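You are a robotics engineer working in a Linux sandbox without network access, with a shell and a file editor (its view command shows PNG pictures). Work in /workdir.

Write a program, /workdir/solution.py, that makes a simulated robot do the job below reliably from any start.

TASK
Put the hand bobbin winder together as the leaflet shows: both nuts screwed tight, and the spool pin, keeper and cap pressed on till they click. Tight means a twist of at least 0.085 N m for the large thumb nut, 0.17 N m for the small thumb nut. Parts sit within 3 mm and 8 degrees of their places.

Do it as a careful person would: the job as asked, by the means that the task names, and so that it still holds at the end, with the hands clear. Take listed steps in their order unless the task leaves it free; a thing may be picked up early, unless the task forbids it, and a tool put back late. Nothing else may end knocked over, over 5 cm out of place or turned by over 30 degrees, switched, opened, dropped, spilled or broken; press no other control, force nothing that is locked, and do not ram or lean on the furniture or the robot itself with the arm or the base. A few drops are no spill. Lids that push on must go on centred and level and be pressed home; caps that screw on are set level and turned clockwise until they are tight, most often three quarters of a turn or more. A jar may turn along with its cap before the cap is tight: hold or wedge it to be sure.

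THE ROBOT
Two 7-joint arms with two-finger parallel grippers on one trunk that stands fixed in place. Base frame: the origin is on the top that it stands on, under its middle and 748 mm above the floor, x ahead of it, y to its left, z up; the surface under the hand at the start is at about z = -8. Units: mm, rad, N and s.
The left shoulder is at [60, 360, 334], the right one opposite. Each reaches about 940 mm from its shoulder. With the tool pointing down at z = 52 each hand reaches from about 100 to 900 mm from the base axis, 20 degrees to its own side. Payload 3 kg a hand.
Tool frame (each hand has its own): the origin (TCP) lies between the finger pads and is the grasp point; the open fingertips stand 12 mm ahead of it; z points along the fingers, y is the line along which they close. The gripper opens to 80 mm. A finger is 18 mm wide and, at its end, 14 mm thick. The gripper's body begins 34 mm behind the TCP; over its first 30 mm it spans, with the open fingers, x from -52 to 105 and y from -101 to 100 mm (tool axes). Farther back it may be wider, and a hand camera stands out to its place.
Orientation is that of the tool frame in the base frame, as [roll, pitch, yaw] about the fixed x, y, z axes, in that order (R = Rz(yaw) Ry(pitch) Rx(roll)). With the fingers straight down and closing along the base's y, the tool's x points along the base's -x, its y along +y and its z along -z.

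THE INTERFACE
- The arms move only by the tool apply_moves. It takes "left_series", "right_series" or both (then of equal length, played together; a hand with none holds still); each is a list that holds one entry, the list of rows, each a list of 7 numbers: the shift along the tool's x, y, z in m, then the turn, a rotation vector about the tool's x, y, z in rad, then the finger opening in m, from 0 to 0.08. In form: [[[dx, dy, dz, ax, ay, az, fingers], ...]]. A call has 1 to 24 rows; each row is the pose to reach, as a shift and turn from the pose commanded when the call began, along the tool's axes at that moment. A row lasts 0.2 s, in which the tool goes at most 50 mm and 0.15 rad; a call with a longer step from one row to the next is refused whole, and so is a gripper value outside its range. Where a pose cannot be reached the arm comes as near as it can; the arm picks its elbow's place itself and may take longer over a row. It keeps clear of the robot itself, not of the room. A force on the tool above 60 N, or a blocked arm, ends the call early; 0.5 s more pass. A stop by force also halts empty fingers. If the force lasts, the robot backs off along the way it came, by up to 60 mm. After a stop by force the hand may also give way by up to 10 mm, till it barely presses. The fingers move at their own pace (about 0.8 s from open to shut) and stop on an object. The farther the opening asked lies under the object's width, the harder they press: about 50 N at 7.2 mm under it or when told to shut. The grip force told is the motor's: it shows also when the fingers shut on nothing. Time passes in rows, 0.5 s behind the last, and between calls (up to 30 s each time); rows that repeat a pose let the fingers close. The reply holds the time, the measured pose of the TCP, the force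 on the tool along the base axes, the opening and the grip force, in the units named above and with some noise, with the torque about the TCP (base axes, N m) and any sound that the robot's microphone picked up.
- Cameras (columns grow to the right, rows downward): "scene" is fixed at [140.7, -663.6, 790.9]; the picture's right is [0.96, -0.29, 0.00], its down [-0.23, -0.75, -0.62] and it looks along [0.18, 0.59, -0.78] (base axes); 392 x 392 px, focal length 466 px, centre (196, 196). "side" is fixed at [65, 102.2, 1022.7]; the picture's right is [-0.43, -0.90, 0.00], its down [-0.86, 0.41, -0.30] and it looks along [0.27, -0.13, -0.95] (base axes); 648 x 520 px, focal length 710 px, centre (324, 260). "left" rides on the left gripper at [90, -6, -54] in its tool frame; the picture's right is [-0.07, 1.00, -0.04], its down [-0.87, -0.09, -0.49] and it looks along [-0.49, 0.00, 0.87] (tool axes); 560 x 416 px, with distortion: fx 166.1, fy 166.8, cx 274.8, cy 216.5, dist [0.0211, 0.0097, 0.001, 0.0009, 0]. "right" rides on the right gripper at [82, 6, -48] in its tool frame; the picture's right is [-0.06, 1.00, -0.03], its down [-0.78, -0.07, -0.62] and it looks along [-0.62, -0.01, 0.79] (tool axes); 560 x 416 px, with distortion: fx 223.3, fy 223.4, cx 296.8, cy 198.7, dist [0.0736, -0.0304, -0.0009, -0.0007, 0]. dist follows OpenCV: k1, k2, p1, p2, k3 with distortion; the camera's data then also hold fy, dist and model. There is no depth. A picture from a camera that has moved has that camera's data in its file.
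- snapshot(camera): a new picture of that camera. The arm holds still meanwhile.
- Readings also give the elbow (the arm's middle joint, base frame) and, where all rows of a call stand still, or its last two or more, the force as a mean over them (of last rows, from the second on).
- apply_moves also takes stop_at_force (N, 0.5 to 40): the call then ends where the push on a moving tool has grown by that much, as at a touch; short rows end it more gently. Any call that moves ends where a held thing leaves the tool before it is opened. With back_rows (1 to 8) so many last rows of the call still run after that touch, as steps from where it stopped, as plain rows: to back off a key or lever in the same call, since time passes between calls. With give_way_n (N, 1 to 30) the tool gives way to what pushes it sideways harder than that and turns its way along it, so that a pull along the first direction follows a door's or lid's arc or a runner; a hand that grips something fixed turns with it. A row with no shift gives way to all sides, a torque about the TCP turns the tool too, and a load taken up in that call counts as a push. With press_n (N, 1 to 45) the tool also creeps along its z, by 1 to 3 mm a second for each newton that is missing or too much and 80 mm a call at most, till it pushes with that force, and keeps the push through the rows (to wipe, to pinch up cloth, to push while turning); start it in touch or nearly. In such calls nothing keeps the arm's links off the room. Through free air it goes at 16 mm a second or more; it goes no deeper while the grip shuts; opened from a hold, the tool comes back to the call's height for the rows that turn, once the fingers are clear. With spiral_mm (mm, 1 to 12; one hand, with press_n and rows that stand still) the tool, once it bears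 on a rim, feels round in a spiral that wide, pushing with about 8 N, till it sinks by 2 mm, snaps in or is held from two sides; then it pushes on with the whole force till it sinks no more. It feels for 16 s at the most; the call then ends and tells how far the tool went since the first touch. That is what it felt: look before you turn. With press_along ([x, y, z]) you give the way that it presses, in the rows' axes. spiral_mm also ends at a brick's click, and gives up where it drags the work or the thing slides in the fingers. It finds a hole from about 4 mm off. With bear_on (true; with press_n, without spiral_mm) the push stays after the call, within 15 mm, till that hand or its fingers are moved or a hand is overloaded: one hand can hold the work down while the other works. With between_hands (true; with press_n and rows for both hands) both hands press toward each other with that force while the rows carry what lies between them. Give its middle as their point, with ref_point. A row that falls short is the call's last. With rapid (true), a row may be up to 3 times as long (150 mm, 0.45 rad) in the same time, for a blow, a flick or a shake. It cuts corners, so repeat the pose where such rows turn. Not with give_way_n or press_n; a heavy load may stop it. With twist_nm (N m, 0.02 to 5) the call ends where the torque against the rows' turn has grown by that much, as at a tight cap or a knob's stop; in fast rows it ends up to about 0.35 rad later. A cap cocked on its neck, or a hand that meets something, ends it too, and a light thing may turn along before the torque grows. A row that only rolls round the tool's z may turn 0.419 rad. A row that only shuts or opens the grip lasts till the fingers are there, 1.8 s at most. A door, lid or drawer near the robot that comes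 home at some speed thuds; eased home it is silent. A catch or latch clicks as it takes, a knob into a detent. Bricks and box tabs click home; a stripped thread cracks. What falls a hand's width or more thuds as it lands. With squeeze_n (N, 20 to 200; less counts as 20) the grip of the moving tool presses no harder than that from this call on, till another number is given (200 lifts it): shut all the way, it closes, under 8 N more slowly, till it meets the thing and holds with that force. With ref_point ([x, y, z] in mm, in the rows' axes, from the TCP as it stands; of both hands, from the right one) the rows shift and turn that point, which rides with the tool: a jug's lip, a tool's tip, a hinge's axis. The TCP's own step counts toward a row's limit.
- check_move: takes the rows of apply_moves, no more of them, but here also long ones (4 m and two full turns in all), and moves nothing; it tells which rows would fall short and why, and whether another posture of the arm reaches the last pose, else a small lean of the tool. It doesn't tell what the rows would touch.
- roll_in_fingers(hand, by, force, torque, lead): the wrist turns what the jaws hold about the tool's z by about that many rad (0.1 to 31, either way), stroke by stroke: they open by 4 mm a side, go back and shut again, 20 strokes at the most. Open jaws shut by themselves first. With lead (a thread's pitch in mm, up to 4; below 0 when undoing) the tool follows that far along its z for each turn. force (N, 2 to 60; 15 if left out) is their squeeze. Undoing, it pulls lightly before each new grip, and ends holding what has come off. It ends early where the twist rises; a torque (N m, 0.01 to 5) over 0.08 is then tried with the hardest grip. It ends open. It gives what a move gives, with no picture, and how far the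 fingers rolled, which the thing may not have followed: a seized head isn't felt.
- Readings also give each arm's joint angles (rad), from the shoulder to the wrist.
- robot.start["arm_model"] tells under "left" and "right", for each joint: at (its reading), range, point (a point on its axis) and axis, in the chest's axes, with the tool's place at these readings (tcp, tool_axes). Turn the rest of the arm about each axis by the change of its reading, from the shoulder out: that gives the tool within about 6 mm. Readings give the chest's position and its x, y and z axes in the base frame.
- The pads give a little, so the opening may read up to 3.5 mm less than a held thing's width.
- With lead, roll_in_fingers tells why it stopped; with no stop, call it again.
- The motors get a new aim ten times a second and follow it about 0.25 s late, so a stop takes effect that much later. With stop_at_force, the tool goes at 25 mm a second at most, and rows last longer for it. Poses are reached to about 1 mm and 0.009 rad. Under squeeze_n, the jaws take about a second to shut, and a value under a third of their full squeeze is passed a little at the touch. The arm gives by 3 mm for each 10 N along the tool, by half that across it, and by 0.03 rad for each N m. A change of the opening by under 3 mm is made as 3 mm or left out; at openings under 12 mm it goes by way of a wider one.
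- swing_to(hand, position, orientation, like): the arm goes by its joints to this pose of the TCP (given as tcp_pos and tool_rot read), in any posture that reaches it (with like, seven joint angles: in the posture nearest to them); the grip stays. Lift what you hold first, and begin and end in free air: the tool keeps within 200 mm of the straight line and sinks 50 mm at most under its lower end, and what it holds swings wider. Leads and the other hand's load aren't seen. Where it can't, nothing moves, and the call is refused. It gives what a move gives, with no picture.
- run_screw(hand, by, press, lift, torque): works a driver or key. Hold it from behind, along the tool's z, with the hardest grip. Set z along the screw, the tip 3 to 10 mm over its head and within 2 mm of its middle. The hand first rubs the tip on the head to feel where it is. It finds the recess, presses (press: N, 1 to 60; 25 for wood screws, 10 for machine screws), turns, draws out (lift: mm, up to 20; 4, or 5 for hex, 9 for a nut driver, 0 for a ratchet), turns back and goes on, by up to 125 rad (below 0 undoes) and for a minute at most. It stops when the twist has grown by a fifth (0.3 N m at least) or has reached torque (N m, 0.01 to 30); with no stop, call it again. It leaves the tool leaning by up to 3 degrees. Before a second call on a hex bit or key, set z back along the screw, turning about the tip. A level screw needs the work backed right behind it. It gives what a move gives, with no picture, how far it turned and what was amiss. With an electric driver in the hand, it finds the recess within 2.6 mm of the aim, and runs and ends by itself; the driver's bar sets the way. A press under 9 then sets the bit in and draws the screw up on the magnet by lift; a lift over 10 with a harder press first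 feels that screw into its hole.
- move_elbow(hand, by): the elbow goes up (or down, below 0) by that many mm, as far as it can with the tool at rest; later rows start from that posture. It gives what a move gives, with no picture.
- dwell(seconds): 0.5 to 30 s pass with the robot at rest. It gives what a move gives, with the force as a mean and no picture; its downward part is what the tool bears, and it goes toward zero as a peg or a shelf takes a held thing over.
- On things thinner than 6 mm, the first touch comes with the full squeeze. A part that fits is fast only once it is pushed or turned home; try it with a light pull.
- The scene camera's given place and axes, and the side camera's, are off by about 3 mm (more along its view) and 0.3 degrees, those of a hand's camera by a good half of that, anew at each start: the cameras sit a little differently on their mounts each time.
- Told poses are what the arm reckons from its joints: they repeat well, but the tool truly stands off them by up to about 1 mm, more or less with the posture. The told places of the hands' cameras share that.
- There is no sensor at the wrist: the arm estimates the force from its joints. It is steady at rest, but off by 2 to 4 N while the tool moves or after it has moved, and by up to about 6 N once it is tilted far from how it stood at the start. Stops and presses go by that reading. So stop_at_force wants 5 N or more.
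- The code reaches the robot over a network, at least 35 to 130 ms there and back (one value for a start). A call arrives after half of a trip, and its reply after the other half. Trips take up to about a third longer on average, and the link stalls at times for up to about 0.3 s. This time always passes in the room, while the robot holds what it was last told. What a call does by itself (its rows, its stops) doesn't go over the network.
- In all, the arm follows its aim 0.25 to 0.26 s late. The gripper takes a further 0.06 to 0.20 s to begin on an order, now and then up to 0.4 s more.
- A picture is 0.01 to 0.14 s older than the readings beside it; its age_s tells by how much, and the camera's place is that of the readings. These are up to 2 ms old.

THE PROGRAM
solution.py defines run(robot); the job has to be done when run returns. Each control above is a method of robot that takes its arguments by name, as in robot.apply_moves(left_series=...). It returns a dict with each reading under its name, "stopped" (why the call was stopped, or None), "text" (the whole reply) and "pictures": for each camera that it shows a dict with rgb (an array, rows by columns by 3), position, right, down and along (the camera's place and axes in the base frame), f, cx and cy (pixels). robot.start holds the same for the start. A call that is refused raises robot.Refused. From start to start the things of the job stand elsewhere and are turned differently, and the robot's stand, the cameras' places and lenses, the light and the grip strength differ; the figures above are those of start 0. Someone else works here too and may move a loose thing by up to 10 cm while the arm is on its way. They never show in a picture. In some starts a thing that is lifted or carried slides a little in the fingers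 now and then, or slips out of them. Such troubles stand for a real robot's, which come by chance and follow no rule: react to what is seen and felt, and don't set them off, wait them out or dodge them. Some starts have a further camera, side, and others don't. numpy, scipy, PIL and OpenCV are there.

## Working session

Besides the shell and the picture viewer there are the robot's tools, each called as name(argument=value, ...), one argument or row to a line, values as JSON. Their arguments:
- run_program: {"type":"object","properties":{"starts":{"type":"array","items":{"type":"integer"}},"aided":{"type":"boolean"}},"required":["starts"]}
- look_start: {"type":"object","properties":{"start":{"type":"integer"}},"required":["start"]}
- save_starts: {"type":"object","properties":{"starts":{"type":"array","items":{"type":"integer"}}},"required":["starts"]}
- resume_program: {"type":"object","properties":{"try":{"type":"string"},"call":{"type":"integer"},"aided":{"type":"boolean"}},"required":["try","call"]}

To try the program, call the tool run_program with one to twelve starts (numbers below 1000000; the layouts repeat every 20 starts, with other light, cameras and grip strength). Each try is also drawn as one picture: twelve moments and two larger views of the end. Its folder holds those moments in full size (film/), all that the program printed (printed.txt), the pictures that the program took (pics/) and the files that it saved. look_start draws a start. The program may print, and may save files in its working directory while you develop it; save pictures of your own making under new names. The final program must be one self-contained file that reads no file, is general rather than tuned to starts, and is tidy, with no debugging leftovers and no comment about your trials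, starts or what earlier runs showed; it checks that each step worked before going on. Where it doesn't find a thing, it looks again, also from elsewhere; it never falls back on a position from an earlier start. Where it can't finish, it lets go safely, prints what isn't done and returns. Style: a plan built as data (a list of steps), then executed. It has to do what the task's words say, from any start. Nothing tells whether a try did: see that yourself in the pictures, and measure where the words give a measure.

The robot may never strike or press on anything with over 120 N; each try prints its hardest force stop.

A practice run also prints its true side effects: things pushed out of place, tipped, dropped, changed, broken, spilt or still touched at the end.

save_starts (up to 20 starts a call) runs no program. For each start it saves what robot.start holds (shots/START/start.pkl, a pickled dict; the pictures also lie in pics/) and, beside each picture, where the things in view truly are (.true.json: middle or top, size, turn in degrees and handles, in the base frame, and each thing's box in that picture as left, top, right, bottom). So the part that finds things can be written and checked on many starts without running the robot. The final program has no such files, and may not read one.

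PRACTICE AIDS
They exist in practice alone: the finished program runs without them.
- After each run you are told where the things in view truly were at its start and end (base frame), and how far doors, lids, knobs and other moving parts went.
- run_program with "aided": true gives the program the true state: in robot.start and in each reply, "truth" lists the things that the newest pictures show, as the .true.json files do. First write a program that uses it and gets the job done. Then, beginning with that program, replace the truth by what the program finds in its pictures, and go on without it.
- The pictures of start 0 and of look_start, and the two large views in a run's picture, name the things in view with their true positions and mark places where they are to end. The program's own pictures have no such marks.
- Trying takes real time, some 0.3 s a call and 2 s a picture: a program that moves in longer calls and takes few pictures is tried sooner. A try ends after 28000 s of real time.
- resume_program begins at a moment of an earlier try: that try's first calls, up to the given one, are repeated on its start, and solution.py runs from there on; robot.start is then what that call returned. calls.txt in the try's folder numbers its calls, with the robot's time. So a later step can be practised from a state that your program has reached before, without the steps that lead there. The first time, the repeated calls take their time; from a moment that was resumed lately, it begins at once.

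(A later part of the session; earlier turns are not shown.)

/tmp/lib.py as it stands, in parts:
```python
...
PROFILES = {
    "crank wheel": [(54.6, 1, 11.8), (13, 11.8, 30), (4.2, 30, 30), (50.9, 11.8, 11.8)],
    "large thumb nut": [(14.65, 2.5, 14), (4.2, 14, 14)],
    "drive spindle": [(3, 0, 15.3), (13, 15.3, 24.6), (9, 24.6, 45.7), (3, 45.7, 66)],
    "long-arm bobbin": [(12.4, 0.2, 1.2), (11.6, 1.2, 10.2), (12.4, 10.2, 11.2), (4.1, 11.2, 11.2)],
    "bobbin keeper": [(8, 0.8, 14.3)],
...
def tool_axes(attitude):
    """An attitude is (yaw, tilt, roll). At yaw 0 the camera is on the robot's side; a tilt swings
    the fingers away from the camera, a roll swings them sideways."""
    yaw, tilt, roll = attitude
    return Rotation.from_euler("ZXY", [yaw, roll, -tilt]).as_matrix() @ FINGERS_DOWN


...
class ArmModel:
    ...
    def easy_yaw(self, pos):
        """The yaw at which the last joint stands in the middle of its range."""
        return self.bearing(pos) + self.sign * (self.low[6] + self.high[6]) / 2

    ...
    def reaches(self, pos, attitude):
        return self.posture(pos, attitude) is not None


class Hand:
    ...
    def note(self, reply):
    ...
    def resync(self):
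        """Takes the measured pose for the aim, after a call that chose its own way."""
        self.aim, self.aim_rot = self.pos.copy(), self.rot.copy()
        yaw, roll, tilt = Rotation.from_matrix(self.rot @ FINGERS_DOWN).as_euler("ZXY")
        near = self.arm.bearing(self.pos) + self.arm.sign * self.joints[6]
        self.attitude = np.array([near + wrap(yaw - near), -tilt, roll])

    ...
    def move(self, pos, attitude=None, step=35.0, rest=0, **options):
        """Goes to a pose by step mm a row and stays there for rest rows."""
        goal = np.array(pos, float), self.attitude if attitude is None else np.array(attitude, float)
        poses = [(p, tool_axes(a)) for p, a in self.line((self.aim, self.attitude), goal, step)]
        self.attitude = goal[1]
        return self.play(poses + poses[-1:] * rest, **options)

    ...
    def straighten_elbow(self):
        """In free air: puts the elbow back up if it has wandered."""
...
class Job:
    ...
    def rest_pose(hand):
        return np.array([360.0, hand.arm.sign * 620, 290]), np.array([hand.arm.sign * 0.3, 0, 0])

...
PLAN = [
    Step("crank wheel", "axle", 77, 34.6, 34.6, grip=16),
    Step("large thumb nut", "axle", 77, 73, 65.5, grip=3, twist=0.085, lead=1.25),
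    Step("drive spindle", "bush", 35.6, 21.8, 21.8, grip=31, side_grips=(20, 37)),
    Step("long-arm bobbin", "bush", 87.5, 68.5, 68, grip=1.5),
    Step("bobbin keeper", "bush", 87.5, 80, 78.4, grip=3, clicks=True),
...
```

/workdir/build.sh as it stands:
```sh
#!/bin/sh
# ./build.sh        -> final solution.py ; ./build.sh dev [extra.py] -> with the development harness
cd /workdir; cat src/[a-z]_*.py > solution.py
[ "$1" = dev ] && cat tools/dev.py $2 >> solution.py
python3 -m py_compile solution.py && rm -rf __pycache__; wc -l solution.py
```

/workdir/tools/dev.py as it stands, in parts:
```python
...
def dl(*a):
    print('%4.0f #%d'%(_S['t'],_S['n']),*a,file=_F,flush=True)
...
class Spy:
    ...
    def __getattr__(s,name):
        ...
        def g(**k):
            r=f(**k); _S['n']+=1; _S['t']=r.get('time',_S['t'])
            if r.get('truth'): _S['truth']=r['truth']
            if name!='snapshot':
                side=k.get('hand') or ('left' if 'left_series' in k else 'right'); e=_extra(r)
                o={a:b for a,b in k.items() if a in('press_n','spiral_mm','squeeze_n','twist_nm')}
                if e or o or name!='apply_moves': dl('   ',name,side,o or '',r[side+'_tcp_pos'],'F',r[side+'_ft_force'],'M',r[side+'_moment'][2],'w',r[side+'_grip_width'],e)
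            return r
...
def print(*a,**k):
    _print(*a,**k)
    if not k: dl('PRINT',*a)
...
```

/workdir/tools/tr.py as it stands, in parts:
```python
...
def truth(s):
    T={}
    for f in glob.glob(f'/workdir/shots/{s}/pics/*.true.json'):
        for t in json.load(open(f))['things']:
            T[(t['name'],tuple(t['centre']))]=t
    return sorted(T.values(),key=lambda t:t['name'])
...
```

```bash
cd /workdir && grep -v "off aim" runs/017_start45/dev.txt | sed 's/apply_moves //; s/  */ /g; s/F \[.*as far as the arm can//' | cut -c1-200
```

```text
 12 #5 PARK left [ 250.3 1000.1 299.7] [-0.6 0.55 -0.85 1.59 0.43 1.21 -0.94]
 14 #6 swing_to left [249.8, 999.8, 300.2] F [-0.5, 0.1, -0.3] M -0.15 w 80.0 
 23 #8 right [299.2, 309.9, 150.6] : row 10 (row 10: the arm would meet the other arm; short by 11.0 mm and 0.017 rad)
 23 #8 to [296 322 150] short [ 3. -12. 1.] [ 0.63 1.03 0.96 1.33 -0.91 1.34 -0.35] True
 26 #9 right [286.1, 327.8, 150.2] : row 1 (row 1: the arm would meet the other arm; short by 11.0 mm and 0.035 rad)
 26 #9 to [261 361 150] short [ 25. -33. 0.] [ 0.52 1.43 1.48 1.26 -1.43 1.62 -0.27] True
 27 #10 to [240 260 150] short [-1. -0. 0.] [ 0.23 1.44 1.52 1.75 -1.45 1.5 -0.1 ] True
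 31 #11 to [240 260 150] short [ 0. 0. -0.] [ 0.24 1.43 1.52 1.74 -1.44 1.5 -1.62] True
 33 #12 right [240.7, 288.3, 149.7] : row 7 (row 7: the arm would meet the other arm; short by 7.0 mm and 0.14 rad)
 33 #12 to [240 330 150] short [ 1. -42. -0.] [ 0.33 1.42 1.5 1.61 -1.42 1.49 -1.05] True
 33 #13 right [240.6, 288.3, 149.8] : row 1 (row 1: the arm would meet the other arm; short by 8.0 mm and 0.105 rad)
 33 #13 to [240 330 100] short [ 1. -42. 50.] [ 0.33 1.42 1.5 1.61 -1.42 1.49 -1.05] True
 34 #14 right [240.6, 288.3, 149.8] : row 1 (row 1: the arm would meet the other arm; short by 8.0 mm and 0.105 rad)
 34 #14 to [220 330 100] short [ 21. -42. 50.] [ 0.33 1.42 1.5 1.61 -1.42 1.49 -1.05] True
 35 #15 right [240.6, 288.3, 149.8] : row 1 (row 1: the arm would meet the other arm; short by 10.0 mm and 0.105 rad)
 35 #15 to [200 330 100] short [ 41. -42. 50.] [ 0.33 1.42 1.5 1.61 -1.42 1.49 -1.05] True
 40 #17 PARK left [ 119.9 1081. 279.8] [-1.42 0.61 -0.09 1.33 0.06 1.21 -0.92]
 44 #19 swing_to right [400.1, 0.2, 200.5] F [-0.7, 0.3, -2.1] M 0.06 w 80.0 
 50 #20 to [296 322 150] short [ 0. 0. -1.] [ 0.65 1.11 1.02 1.25 -0.98 1.41 -0.35] True
 51 #21 right [279.4, 341.4, 150.4] : row 2 (row 2: the arm would meet the other arm; short by 26.0 mm and 0.087 rad)
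 51 #21 to [261 361 150] short [ 18. -20. 0.] [ 0.55 1.5 1.55 1.22 -1.52 1.65 -0.28] True
 53 #22 to [240 260 150] short [1. 0. 0.] [ 0.24 1.41 1.5 1.73 -1.41 1.48 -0.12] True
 56 #23 to [240 260 150] short [-0. -0. 0.] [ 0.23 1.44 1.53 1.74 -1.45 1.51 -1.61] True
 59 #24 right [240.1, 299.6, 149.5] : row 9 (row 9: the arm would meet the other arm; short by 5.0 mm and 0.105 rad)
 59 #24 to [240 330 150] short [ 0. -30. -0.] [ 0.36 1.42 1.49 1.56 -1.42 1.49 -0.82] True
 60 #25 right [240.0, 299.6, 149.7] : row 1 (row 1: the arm would meet the other arm; short by 10.0 mm and 0.105 rad)
 60 #25 to [240 330 100] short [ 0. -30. 50.] [ 0.36 1.42 1.49 1.56 -1.42 1.49 -0.82] True
 60 #26 right [240.0, 299.6, 149.6] : row 1 (row 1: the arm would meet the other arm; short by 10.0 mm and 0.105 rad)
 60 #26 to [220 330 100] short [ 20. -30. 50.] [ 0.36 1.42 1.49 1.56 -1.42 1.49 -0.82] True
 61 #27 right [240.0, 299.6, 149.6] : row 1 (row 1: the arm would meet the other arm; short by 12.0 mm and 0.105 rad)
 61 #27 to [200 330 100] short [ 40. -30. 50.] [ 0.36 1.42 1.49 1.56 -1.42 1.49 -0.82] True
 77 #31 swing_to right [360.3, -620.3, 290.1] F [2.1, 0.9, 0.0] M 0.03 w 80.0 
 80 #32 PARK right [ 251.2 -998.9 303. ] [-0.99 0.4 -0.35 1.62 0.14 1.13 -0.77]
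 87 #34 swing_to left [400.5, 0.3, 200.0] F [-0.7, -0.1, -0.2] M -0.06 w 80.0 
 92 #35 left [302.7, -300.7, 152.7] : row 10 (row 10: the arm would meet the other arm; short by 23.0 mm and 0.035 rad)
 92 #35 to [ 296 -322 150] short [ 7. 21. 3.] [ 0.6 1. 0.95 1.38 -0.89 1.31 -0.34] True
 94 #36 left [289.0, -320.3, 152.3] : row 2 (row 2: the arm would meet the other arm; short by 24.0 mm and 0.052 rad)
 94 #36 to [ 261 -361 150] short [28. 41. 2.] [ 0.48 1.43 1.49 1.31 -1.44 1.61 -0.24] True
 95 #37 to [ 240 -260 150] short [ 0. -1. 1.] [ 0.23 1.45 1.53 1.74 -1.45 1.51 -0.11] True
 98 #38 to [ 240 -260 150] short [ 0. -0. -1.] [ 0.24 1.44 1.52 1.73 -1.44 1.51 -1.61] True
 100 #39 left [239.3, -281.0, 149.5] : row 5 (row 5: the arm would meet the other arm; short by 4.0 mm and 0.087 rad)
 100 #39 to [ 240 -330 150] short [-1. 49. -0.] [ 0.3 1.43 1.5 1.65 -1.43 1.5 -1.18] True
 101 #40 left [239.5, -281.0, 149.7] : row 1 (row 1: the arm would meet the other arm; short by 7.0 mm and 0.105 rad)
 101 #40 to [ 240 -330 100] short [-0. 49. 50.] [ 0.3 1.43 1.51 1.65 -1.43 1.5 -1.18] True
 102 #41 left [239.5, -281.0, 149.6] : row 1 (row 1: the arm would meet the other arm; short by 7.0 mm and 0.105 rad)
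 102 #41 to [ 220 -330 100] short [20. 49. 50.] [ 0.3 1.43 1.51 1.65 -1.43 1.5 -1.18] True
 102 #42 left [239.5, -281.0, 149.6] : row 1 (row 1: the arm would meet the other arm; short by 9.0 mm and 0.105 rad)
 102 #42 to [ 200 -330 100] short [40. 49. 50.] [ 0.3 1.43 1.51 1.65 -1.43 1.5 -1.18] True
 107 #44 PARK right [ 121.5 -1080.2 282.5] [-1.22 0.62 -0.37 1.34 0.23 1.22 -1.01]
 109 #45 swing_to right [120.9, -1079.5, 279.6] F [-0.1, -0.3, -1.2] M 0.01 w 80.0 
 114 #47 swing_to left [399.8, -0.0, 200.4] F [1.0, 0.7, 0.6] M -0.07 w 80.0 
 119 #48 to [ 296 -322 150] short [-1. 0. 0.] [ 0.68 1.05 0.93 1.27 -0.89 1.35 -0.38] True
 121 #49 left [278.4, -341.2, 150.4] : row 2 (row 2: the arm would meet the other arm; short by 26.0 mm and 0.087 rad)
 121 #49 to [ 261 -361 150] short [17. 20. 0.] [ 0.58 1.32 1.32 1.23 -1.27 1.5 -0.3 ] True
 122 #50 to [ 240 -260 150] short [-1. 0. 0.] [ 0.25 1.26 1.4 1.75 -1.3 1.36 -0.13] True
 126 #51 to [ 240 -260 150] short [ 0. -0. 0.] [ 0.24 1.35 1.46 1.74 -1.37 1.44 -1.62] True
 128 #52 left [239.8, -305.2, 149.9] : row 10 (row 10: the arm would meet the other arm; short by 5.0 mm and 0.105 rad)
 128 #52 to [ 240 -330 150] short [-0. 25. -0.] [ 0.39 1.32 1.4 1.54 -1.31 1.41 -0.73] True
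 129 #53 left [239.7, -305.1, 149.9] : row 1 (row 1: the arm would meet the other arm; short by 11.0 mm and 0.105 rad)
 129 #53 to [ 240 -330 100] short [-0. 25. 50.] [ 0.39 1.32 1.4 1.54 -1.31 1.41 -0.73] True
 130 #54 left [239.8, -305.1, 149.9] : row 1 (row 1: the arm would meet the other arm; short by 12.0 mm and 0.105 rad)
 130 #54 to [ 220 -330 100] short [20. 25. 50.] [ 0.39 1.32 1.4 1.54 -1.31 1.41 -0.73] True
 131 #55 left [239.8, -305.1, 149.9] : row 1 (row 1: the arm would meet the other arm; short by 14.0 mm and 0.087 rad)
 131 #55 to [ 200 -330 100] short [40. 25. 50.] [ 0.39 1.32 1.4 1.54 -1.31 1.41 -0.73] True
 146 #59 swing_to left [360.4, 619.8, 290.3] F [0.5, -1.6, -0.2] M -0.23 w 80.0 
 146 #59 PRINT confirmed 0 real 95 cpu 1
```

```bash
cd /workdir && cat > tools/x_park.py <<'E'
def _run(robot):
    job=Job(robot,PLAN); L,R=job.hands
    for hand in job.hands:
        hand.move([min(hand.aim[0], 450), hand.aim[1], max(hand.aim[2], 310)])
        hand.move(*job.rest_pose(hand)); hand.straighten_elbow()
    for mover,parked,like in ((R,L,[0.6,-1.0,-1.1,2.55,-0.85,1.4,0.3]),(L,R,[0.3,-0.6,-0.9,2.6,-0.5,1.1,0]),(L,R,[0.6,-1.0,-1.1,2.55,-0.85,1.4,0.3])):
        s=parked.arm.sign
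        try: parked.note(robot.swing_to(hand=parked.side,position=parked.aim.tolist(),like=like,orientation=Rotation.from_matrix(tool_axes(parked.attitude)).as_euler("xyz").tolist())); parked.resync()
        except robot.Refused as e: dl('refused',e)
        dl('PARK',parked.joints,parked.attitude)
        mover.move([400,0,200],[mover.arm.easy_yaw([400,0]),0,0]); mover.straighten_elbow()
        for x,y,z,tilt,dy in ((296,322,150,-0.15,0),(261,361,150,0,0),(240,260,150,0,0),(240,260,150,0,1.5),(240,330,150,0,0),(220,330,150,0,0),(220,330,50,0,0),(200,330,50,0,0),(200,330,150,0,0)):
            pos=np.array([x,s*y,z]); att=(mover.arm.easy_yaw(pos)+dy*s,tilt,0)
            mover.move(pos,att,rest=1); dl('  to',pos,'short',(mover.pos-pos).round(),mover.joints[:3]); mover.resync()
        mover.move([400,0,200],[mover.arm.easy_yaw([400,0]),0,0])
        mover.move(*job.rest_pose(mover)); parked.straighten_elbow();mover.straighten_elbow(); dl('BACK',parked.joints)
    h=L
    for x,y,z,tilt in ((330,360,150,-0.3),(280,360,150,-0.6),(280,360,50,-0.6),(260,360,40,-0.6),(240,360,40,-0.6),(220,360,40,-0.6),(220,360,150,-0.6),(360,400,250,0)):
        pos=np.array([x,y,z]); h.move(pos,(0,tilt,0),rest=1); dl('  own',pos,'short',(h.pos-pos).round(),h.joints,h.arm.reaches(pos,(0,tilt,0))); h.resync()
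E
./build.sh dev tools/x_park.py; ./py <<'E'
D=[]
for s in range(20):
    for t in tr.truth(s):
        if t['name'] in PROFILES:
            c=t['centre']; d=min(np.hypot(c[0]-60,abs(c[1])-360),999)
            if d<260: D.append((round(d),s,t['name'][-7:],round(c[0]),round(c[1])))
print(sorted(D))
E
```

```text
1516 solution.py
[(178, 15, 'umb nut', 236, -387), (189, 17, 'umb nut', 237, -293), (193, 15, ' bobbin', 249, -319), (201, 8, ' spring', 261, 361), (204, 14, 'umb nut', 250, 285), (206, 9, 'ool pin', 240, 260), (217, 17, ' keeper', 238, -236), (224, 6, ' keeper', 277, 304), (225, 14, ' spring', 241, 226), (229, 7, ' keeper', 286, -394), (230, 8, 'umb nut', 268, 263), (233, 3, ' bobbin', 293, 361), (237, 1, ' bobbin', 291, -308), (237, 12, ' spring', 238, 203), (239, 12, 'on disc', 299, 366), (239, 15, ' spring', 297, -388), (241, 0, 'umb nut', 297, -402), (242, 2, 'ool pin', 299, 397), (243, 16, ' bobbin', 287, 272), (245, 1, 'on disc', 305, 362), (250, 11, 'ool cap', 309, -342), (251, 12, 'on disc', 304, 300), (253, 16, 'umb nut', 312, -336), (254, 0, ' bobbin', 312, 328), (254, 19, 'umb nut', 306, -296), (256, 1, 'on disc', 308, 297), (257, 8, 'on disc', 314, 324), (258, 4, ' bobbin', 302, -272), (259, 12, ' bobbin', 314, 409), (259, 14, 'umb nut', 310, -293)]
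```

run_program(
  starts=[45],
  aided=true,
)

```text
start 45: the program ran to its end; ended at 142 s after 60 calls; force stops 0; side effects: none; picture: runs/018_start45/film.png
truly, at the start (base frame, mm): crank wheel middle [514.0, -248.0, 23.0], turned 72.0 degrees; drive spindle middle [514.0, 28.0, 37.0], turned 4.0 degrees; long-arm bobbin middle [451.0, 322.0, 10.0], turned -14.0 degrees; tension disc middle [377.0, 187.0, 19.0], turned -67.0 degrees; tension disc middle [369.0, 256.0, 19.0], turned 96.0 degrees; tension spring middle [359.0, 324.0, 13.0], turned 150.0 degrees; large spool middle [529.0, -132.0, 35.0], turned -174.0 degrees; large thumb nut middle [349.0, -423.0, 12.0], turned -43.0 degrees; bobbin keeper middle [549.0, -411.0, 12.0], turned 124.0 degrees; small thumb nut middle [384.0, -269.0, 12.0], turned -22.0 degrees; spool pin middle [513.0, 231.0, 18.0], turned -103.0 degrees; spool cap middle [446.0, -429.0, 13.0], turned -95.0 degrees; bobbin winder leaflet middle [679.0, -35.0, 128.0], turned -84.0 degrees; winder base middle [372.0, -70.0, 43.0], turned -84.0 degrees; project board middle [406.0, -67.0, 9.0], turned -84.0 degrees
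truly, at the end (base frame, mm): crank wheel middle [514.0, -248.0, 23.0], turned 72.0 degrees; drive spindle middle [514.0, 28.0, 37.0], turned 4.0 degrees; long-arm bobbin middle [451.0, 322.0, 10.0], turned -14.0 degrees; tension disc middle [377.0, 187.0, 19.0], turned -67.0 degrees; tension disc middle [369.0, 256.0, 19.0], turned 96.0 degrees; tension spring middle [359.0, 324.0, 13.0], turned 150.0 degrees; large spool middle [529.0, -132.0, 35.0], turned -174.0 degrees; large thumb nut middle [349.0, -423.0, 12.0], turned -43.0 degrees; bobbin keeper middle [549.0, -411.0, 12.0], turned 124.0 degrees; small thumb nut middle [384.0, -269.0, 12.0], turned -22.0 degrees; spool pin middle [513.0, 231.0, 18.0], turned -103.0 degrees; spool cap middle [446.0, -429.0, 13.0], turned -95.0 degrees
confirmed 0 real 98 cpu 1
```

```bash
cd /workdir && grep -v "off aim\|swing_to" runs/018_start45/dev.txt | sed 's/apply_moves //; s/  */ /g; s/F \[.*as far as the arm can//' | cut -c1-200
```

```text
 16 #7 PARK [ 0.52 -0.96 -1.1 2.54 -0.85 1.3 0.26] [ 0.3 0. -0.01]
 24 #10 to [296 322 150] short [ 0. -1. -3.] [1.15 0.82 0.15]
 26 #11 to [261 361 150] short [ 0. -0. 1.] [1.15 0.85 0.22]
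 27 #12 to [240 260 150] short [ 1. 0. -1.] [1.09 0.53 0.22]
 31 #13 to [240 260 150] short [ 0. -0. -0.] [0.85 0.57 0.48]
 34 #14 to [240 330 150] short [-0. 0. 0.] [1.14 0.72 0.22]
 35 #15 to [220 330 150] short [ 0. -1. 0.] [1.15 0.7 0.23]
 36 #16 right [220.0, 330.1, 118.1] : row 2 (row 2: the arm would meet the robot's body; short by 35.0 mm and 0.0 rad)
 36 #16 to [220 330 50] short [ 0. 0. 68.] [1.13 0.76 0.26]
 37 #17 right [220.1, 330.0, 118.3] : row 1 (row 1: the arm would meet the robot's body; short by 24.0 mm and 0.0 rad)
 37 #17 to [200 330 50] short [20. 0. 68.] [1.13 0.76 0.26]
 39 #18 to [200 330 150] short [ 0. -0. -0.] [0.97 0.75 0.51]
 49 #21 BACK [-0.69 -0.41 -0.03 2.61 -0. 0.94 -0.41]
 51 #22 PARK [ 0.19 -0.62 -0.86 2.58 -0.53 1.06 0.01] [-0.3 0. -0. ]
 62 #25 to [ 296 -322 150] short [ 0. -2. 2.] [1.16 0.81 0.15]
 63 #26 to [ 261 -361 150] short [-0. 0. -1.] [1.15 0.85 0.22]
 64 #27 to [ 240 -260 150] short [1. 1. 1.] [1.06 0.52 0.25]
 68 #28 to [ 240 -260 150] short [-0. -0. -0.] [0.83 0.58 0.5 ]
 71 #29 to [ 240 -330 150] short [-0. -0. -0.] [0.99 0.76 0.42]
 73 #30 to [ 220 -330 150] short [0. 1. 0.] [0.75 0.87 0.78]
 74 #31 left [219.4, -330.0, 117.9] : row 2 (row 2: the arm would meet the robot's body; short by 35.0 mm and 0.0 rad)
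 74 #31 to [ 220 -330 50] short [-1. 0. 68.] [0.77 0.92 0.75]
 75 #32 left [219.5, -329.9, 118.1] : row 1 (row 1: the arm would meet the robot's body; short by 24.0 mm and 0.0 rad)
 75 #32 to [ 200 -330 50] short [20. 0. 68.] [0.77 0.92 0.75]
 76 #33 to [ 200 -330 150] short [0. 0. 0.] [0.6 1.06 1.09]
 92 #37 BACK [-0.69 -0.41 -0.02 2.62 -0.02 0.93 -0.4 ]
 95 #38 PARK [ 0.51 -0.96 -1.1 2.54 -0.86 1.3 0.27] [-0.3 0. -0. ]
 105 #41 to [ 296 -322 150] short [-2. -1. 2.] [1.02 0.83 0.34]
 106 #42 to [ 261 -361 150] short [ 0. 0. -0.] [1.02 0.88 0.4 ]
 108 #43 to [ 240 -260 150] short [1. 0. 0.] [0.88 0.56 0.45]
 111 #44 to [ 240 -260 150] short [-1. -1. 1.] [0.67 0.64 0.7 ]
 115 #45 to [ 240 -330 150] short [ 0. 0. -0.] [0.99 0.75 0.41]
 116 #46 to [ 220 -330 150] short [ 0. -0. -0.] [1.01 0.74 0.42]
 117 #47 left [220.0, -330.4, 117.9] : row 2 (row 2: the arm would meet the robot's body; short by 35.0 mm and 0.0 rad)
 117 #47 to [ 220 -330 50] short [ 0. -0. 68.] [1.02 0.79 0.4 ]
 118 #48 left [220.0, -330.2, 117.9] : row 1 (row 1: the arm would meet the robot's body; short by 24.0 mm and 0.017 rad)
 118 #48 to [ 200 -330 50] short [20. -0. 68.] [1.02 0.79 0.4 ]
 118 #49 left [204.8, -329.8, 143.3] : row 2 (row 2: the arm would meet the other arm; short by 8.0 mm and 0.0 rad)
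 118 #49 to [ 200 -330 150] short [ 5. 0. -7.] [1.02 0.74 0.42]
 128 #52 BACK [-0.69 -0.41 -0.02 2.61 -0.01 0.94 -0.4 ]
 131 #53 own [330 360 150] short [-0. 0. 0.] [-0.07 -0.33 0.08 2.92 0.03 0.84 -0.02] True
 132 #54 own [280 360 150] short [ 0. -0. 0.] [-0.07 -0.26 0.08 2.87 0.02 1.13 -0.02] True
 134 #55 own [280 360 50] short [-0. -0. -0.] [-0.08 0.13 0.07 2.85 -0.01 0.76 0. ] True
 135 #56 own [260 360 40] short [-0. 0. 0.] [-0.08 0.14 0.07 2.91 -0.03 0.69 0.02] True
 136 #57 own [240 360 40] short [0. 0. 0.] [-0.08 0.11 0.07 2.97 -0.02 0.66 0.01] True
 137 #58 own [220 360 40] short [0. 0. 0.] [-0.08 0.09 0.07 3.02 -0.02 0.63 0.01] False
 140 #59 own [220 360 150] short [-0. -1. -1.] [-0.78 -0.69 1. 3.02 0.53 1.29 -0.44] False
 142 #60 own [360 400 250] short [0. 0. 1.] [-0.81 -0.87 0.73 2.89 0.63 1.07 -0.62] True
 142 #60 PRINT confirmed 0 real 98 cpu 1
```

```bash
cd /workdir && cat > tools/x_park.py <<'E'
def _run(robot):
    job=Job(robot,PLAN); L,R=job.hands
    for hand in job.hands:
        hand.move([min(hand.aim[0], 450), hand.aim[1], max(hand.aim[2], 310)])
        hand.move(*job.rest_pose(hand))
    parked=R
    parked.note(robot.swing_to(hand=parked.side,position=parked.aim.tolist(),like=[0.6,-1.0,-1.1,2.55,-0.85,1.4,0.3],orientation=Rotation.from_matrix(tool_axes(parked.attitude)).as_euler("xyz").tolist())); parked.resync()
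    h=L
    def chk(poses):
        rows=[[*((pos-h.aim)@h.aim_rot/1000),*Rotation.from_matrix(h.aim_rot.T@tool_axes(a)).as_rotvec(),0.04] for pos,a in poses]
        return robot._r.check_move(left_series=[np.array(rows).tolist()])
    h.move([400,0,200],[h.arm.easy_yaw([400,0]),0,0]); h.straighten_elbow()
    for x in (220,300):
        t=_t.time(); r=chk([(np.array([x,-330,150]),(-2.1,0,0)),(np.array([x,-330,20]),(-2.1,0,0))]); dl(r,_t.time()-t)
    for y in (-390,-300,-200,-100,0):
      for z in (10,60):
        out=[]
        for yaw in (-np.pi,-2.6,-2.1,-np.pi/2,-1,-0.5,0):
            lo,hi=120,320
            for _ in range(5):
                x=(lo+hi)/2; r=chk([(np.array([x,y,160]),(yaw,0,0)),(np.array([x,y,z]),(yaw,0,0))])
                if 'short' in r['text'] and 'meet' in r['text']: lo=x
                else: hi=x
            out.append(round(hi))
        dl(y,z,out)
E
./build.sh dev tools/x_park.py
```

```text
1522 solution.py
```

run_program(
  starts=[45],
  aided=true,
)

```text
start 45: the program ran to its end; ended at 42 s after 358 calls; force stops 0; side effects: none; picture: runs/019_start45/film.png
truly, at the start (base frame, mm): crank wheel middle [514.0, -248.0, 23.0], turned 72.0 degrees; drive spindle middle [514.0, 28.0, 37.0], turned 4.0 degrees; long-arm bobbin middle [451.0, 322.0, 10.0], turned -14.0 degrees; tension disc middle [377.0, 187.0, 19.0], turned -67.0 degrees; tension disc middle [369.0, 256.0, 19.0], turned 96.0 degrees; tension spring middle [359.0, 324.0, 13.0], turned 150.0 degrees; large spool middle [529.0, -132.0, 35.0], turned -174.0 degrees; large thumb nut middle [349.0, -423.0, 12.0], turned -43.0 degrees; bobbin keeper middle [549.0, -411.0, 12.0], turned 124.0 degrees; small thumb nut middle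 [384.0, -269.0, 12.0], turned -22.0 degrees; spool pin middle [513.0, 231.0, 18.0], turned -103.0 degrees; spool cap middle [446.0, -429.0, 13.0], turned -95.0 degrees; bobbin winder leaflet middle [679.0, -35.0, 128.0], turned -84.0 degrees; winder base middle [372.0, -70.0, 43.0], turned -84.0 degrees; project board middle [406.0, -67.0, 9.0], turned -84.0 degrees
truly, at the end (base frame, mm): crank wheel middle [514.0, -248.0, 23.0], turned 72.0 degrees; drive spindle middle [514.0, 28.0, 37.0], turned 4.0 degrees; long-arm bobbin middle [451.0, 322.0, 10.0], turned -14.0 degrees; tension disc middle [377.0, 187.0, 19.0], turned -67.0 degrees; tension disc middle [369.0, 256.0, 19.0], turned 96.0 degrees; tension spring middle [359.0, 324.0, 13.0], turned 150.0 degrees; large spool middle [529.0, -132.0, 35.0], turned -174.0 degrees; large thumb nut middle [349.0, -423.0, 12.0], turned -43.0 degrees; bobbin keeper middle [549.0, -411.0, 12.0], turned 124.0 degrees; small thumb nut middle [384.0, -269.0, 12.0], turned -22.0 degrees; spool pin middle [513.0, 231.0, 18.0], turned -103.0 degrees; spool cap middle [446.0, -429.0, 13.0], turned -95.0 degrees; winder base middle [372.0, -70.0, 43.0], turned -84.0 degrees; project board middle [406.0, -67.0, 9.0], turned -84.0 degrees; bobbin winder leaflet middle [679.0, -35.0, 128.0], turned -84.0 degrees
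confirmed 0 real 85 cpu 1
```

```bash
cd /workdir && grep -v "off aim\|swing_to" runs/019_start45/dev.txt | sed 's/apply_moves //; s/  */ /g' | cut -c1-900
```

```text
 17 #6 {'stopped': None, 'text': "left hand would fall short: row 2 (row 2: the arm would meet the robot's body; short by 99.0 mm and 0.0 rad; no clear posture reaches the last pose from here; it does with the tool turned by [-0.227, 0.14, 0.0] rad about the base axes)", 'left hand would fall short': "row 2 (row 2: the arm would meet the robot's body; short by 99.0 mm and 0.0 rad; no clear posture reaches the last pose from here; it does with the tool turned by [-0.227, 0.14, 0.0] rad about the base axes)", 'truth': [{'name': 'crank wheel', 'centre': [514.0, -248.0, 23.0], 'size': [108.0, 108.0, 36.0], 'yaw': 72.0, 'tilt': 0, 'foot_top_z': [5.0, 41.0]}, {'name': 'drive spindle', 'centre': [514.0, 28.0, 37.0], 'size': [26.0, 26.0, 65.0], 'yaw': 4.0, 'tilt': 0, 'foot_top_z': [5.0, 70.0]}, {'name': 'long-arm bobbin', 'centre': [451.0, 322.0, 10.0], 'size': [25.0, 25.0, 11.0], 'yaw': -14.0, 
 17 #6 {'stopped': None, 'text': 'every row is in reach', 'every row is in reach': '', 'truth': [{'name': 'crank wheel', 'centre': [514.0, -248.0, 23.0], 'size': [108.0, 108.0, 36.0], 'yaw': 72.0, 'tilt': 0, 'foot_top_z': [5.0, 41.0]}, {'name': 'drive spindle', 'centre': [514.0, 28.0, 37.0], 'size': [26.0, 26.0, 65.0], 'yaw': 4.0, 'tilt': 0, 'foot_top_z': [5.0, 70.0]}, {'name': 'long-arm bobbin', 'centre': [451.0, 322.0, 10.0], 'size': [25.0, 25.0, 11.0], 'yaw': -14.0, 'tilt': 0, 'foot_top_z': [5.0, 16.0]}, {'name': 'tension disc', 'centre': [377.0, 187.0, 19.0], 'size': [33.0, 33.0, 5.0], 'yaw': -67.0, 'tilt': 0, 'foot_top_z': [17.0, 22.0]}, {'name': 'tension disc', 'centre': [369.0, 256.0, 19.0], 'size': [33.0, 33.0, 5.0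], 'yaw': 96.0, 'tilt': 0, 'foot_top_z': [17.0, 22.0]}, {'name': 'tension spring', 'centre': [359.0, 324.0, 13.0], 'size': [15.0, 15.0, 16.0], 'yaw': 150.0, 'tilt': 0, 
 17 #6 -390 10 [220, 220, 258, 264, 251, 264, 270]
 17 #6 -390 60 [220, 220, 258, 264, 251, 264, 270]
 17 #6 -300 10 [208, 208, 201, 258, 258, 226, 264]
 17 #6 -300 60 [208, 208, 201, 258, 258, 226, 264]
 17 #6 -200 10 [164, 126, 126, 126, 182, 189, 164]
 17 #6 -200 60 [164, 126, 126, 126, 182, 189, 164]
 17 #6 -100 10 [126, 126, 126, 126, 126, 126, 126]
 17 #6 -100 60 [126, 126, 126, 126, 126, 126, 126]
 17 #6 0 10 [126, 126, 132, 151, 126, 126, 145]
 17 #6 0 60 [126, 126, 126, 126, 126, 126, 126]
 17 #6 PRINT confirmed 0 real 85 cpu 1
```

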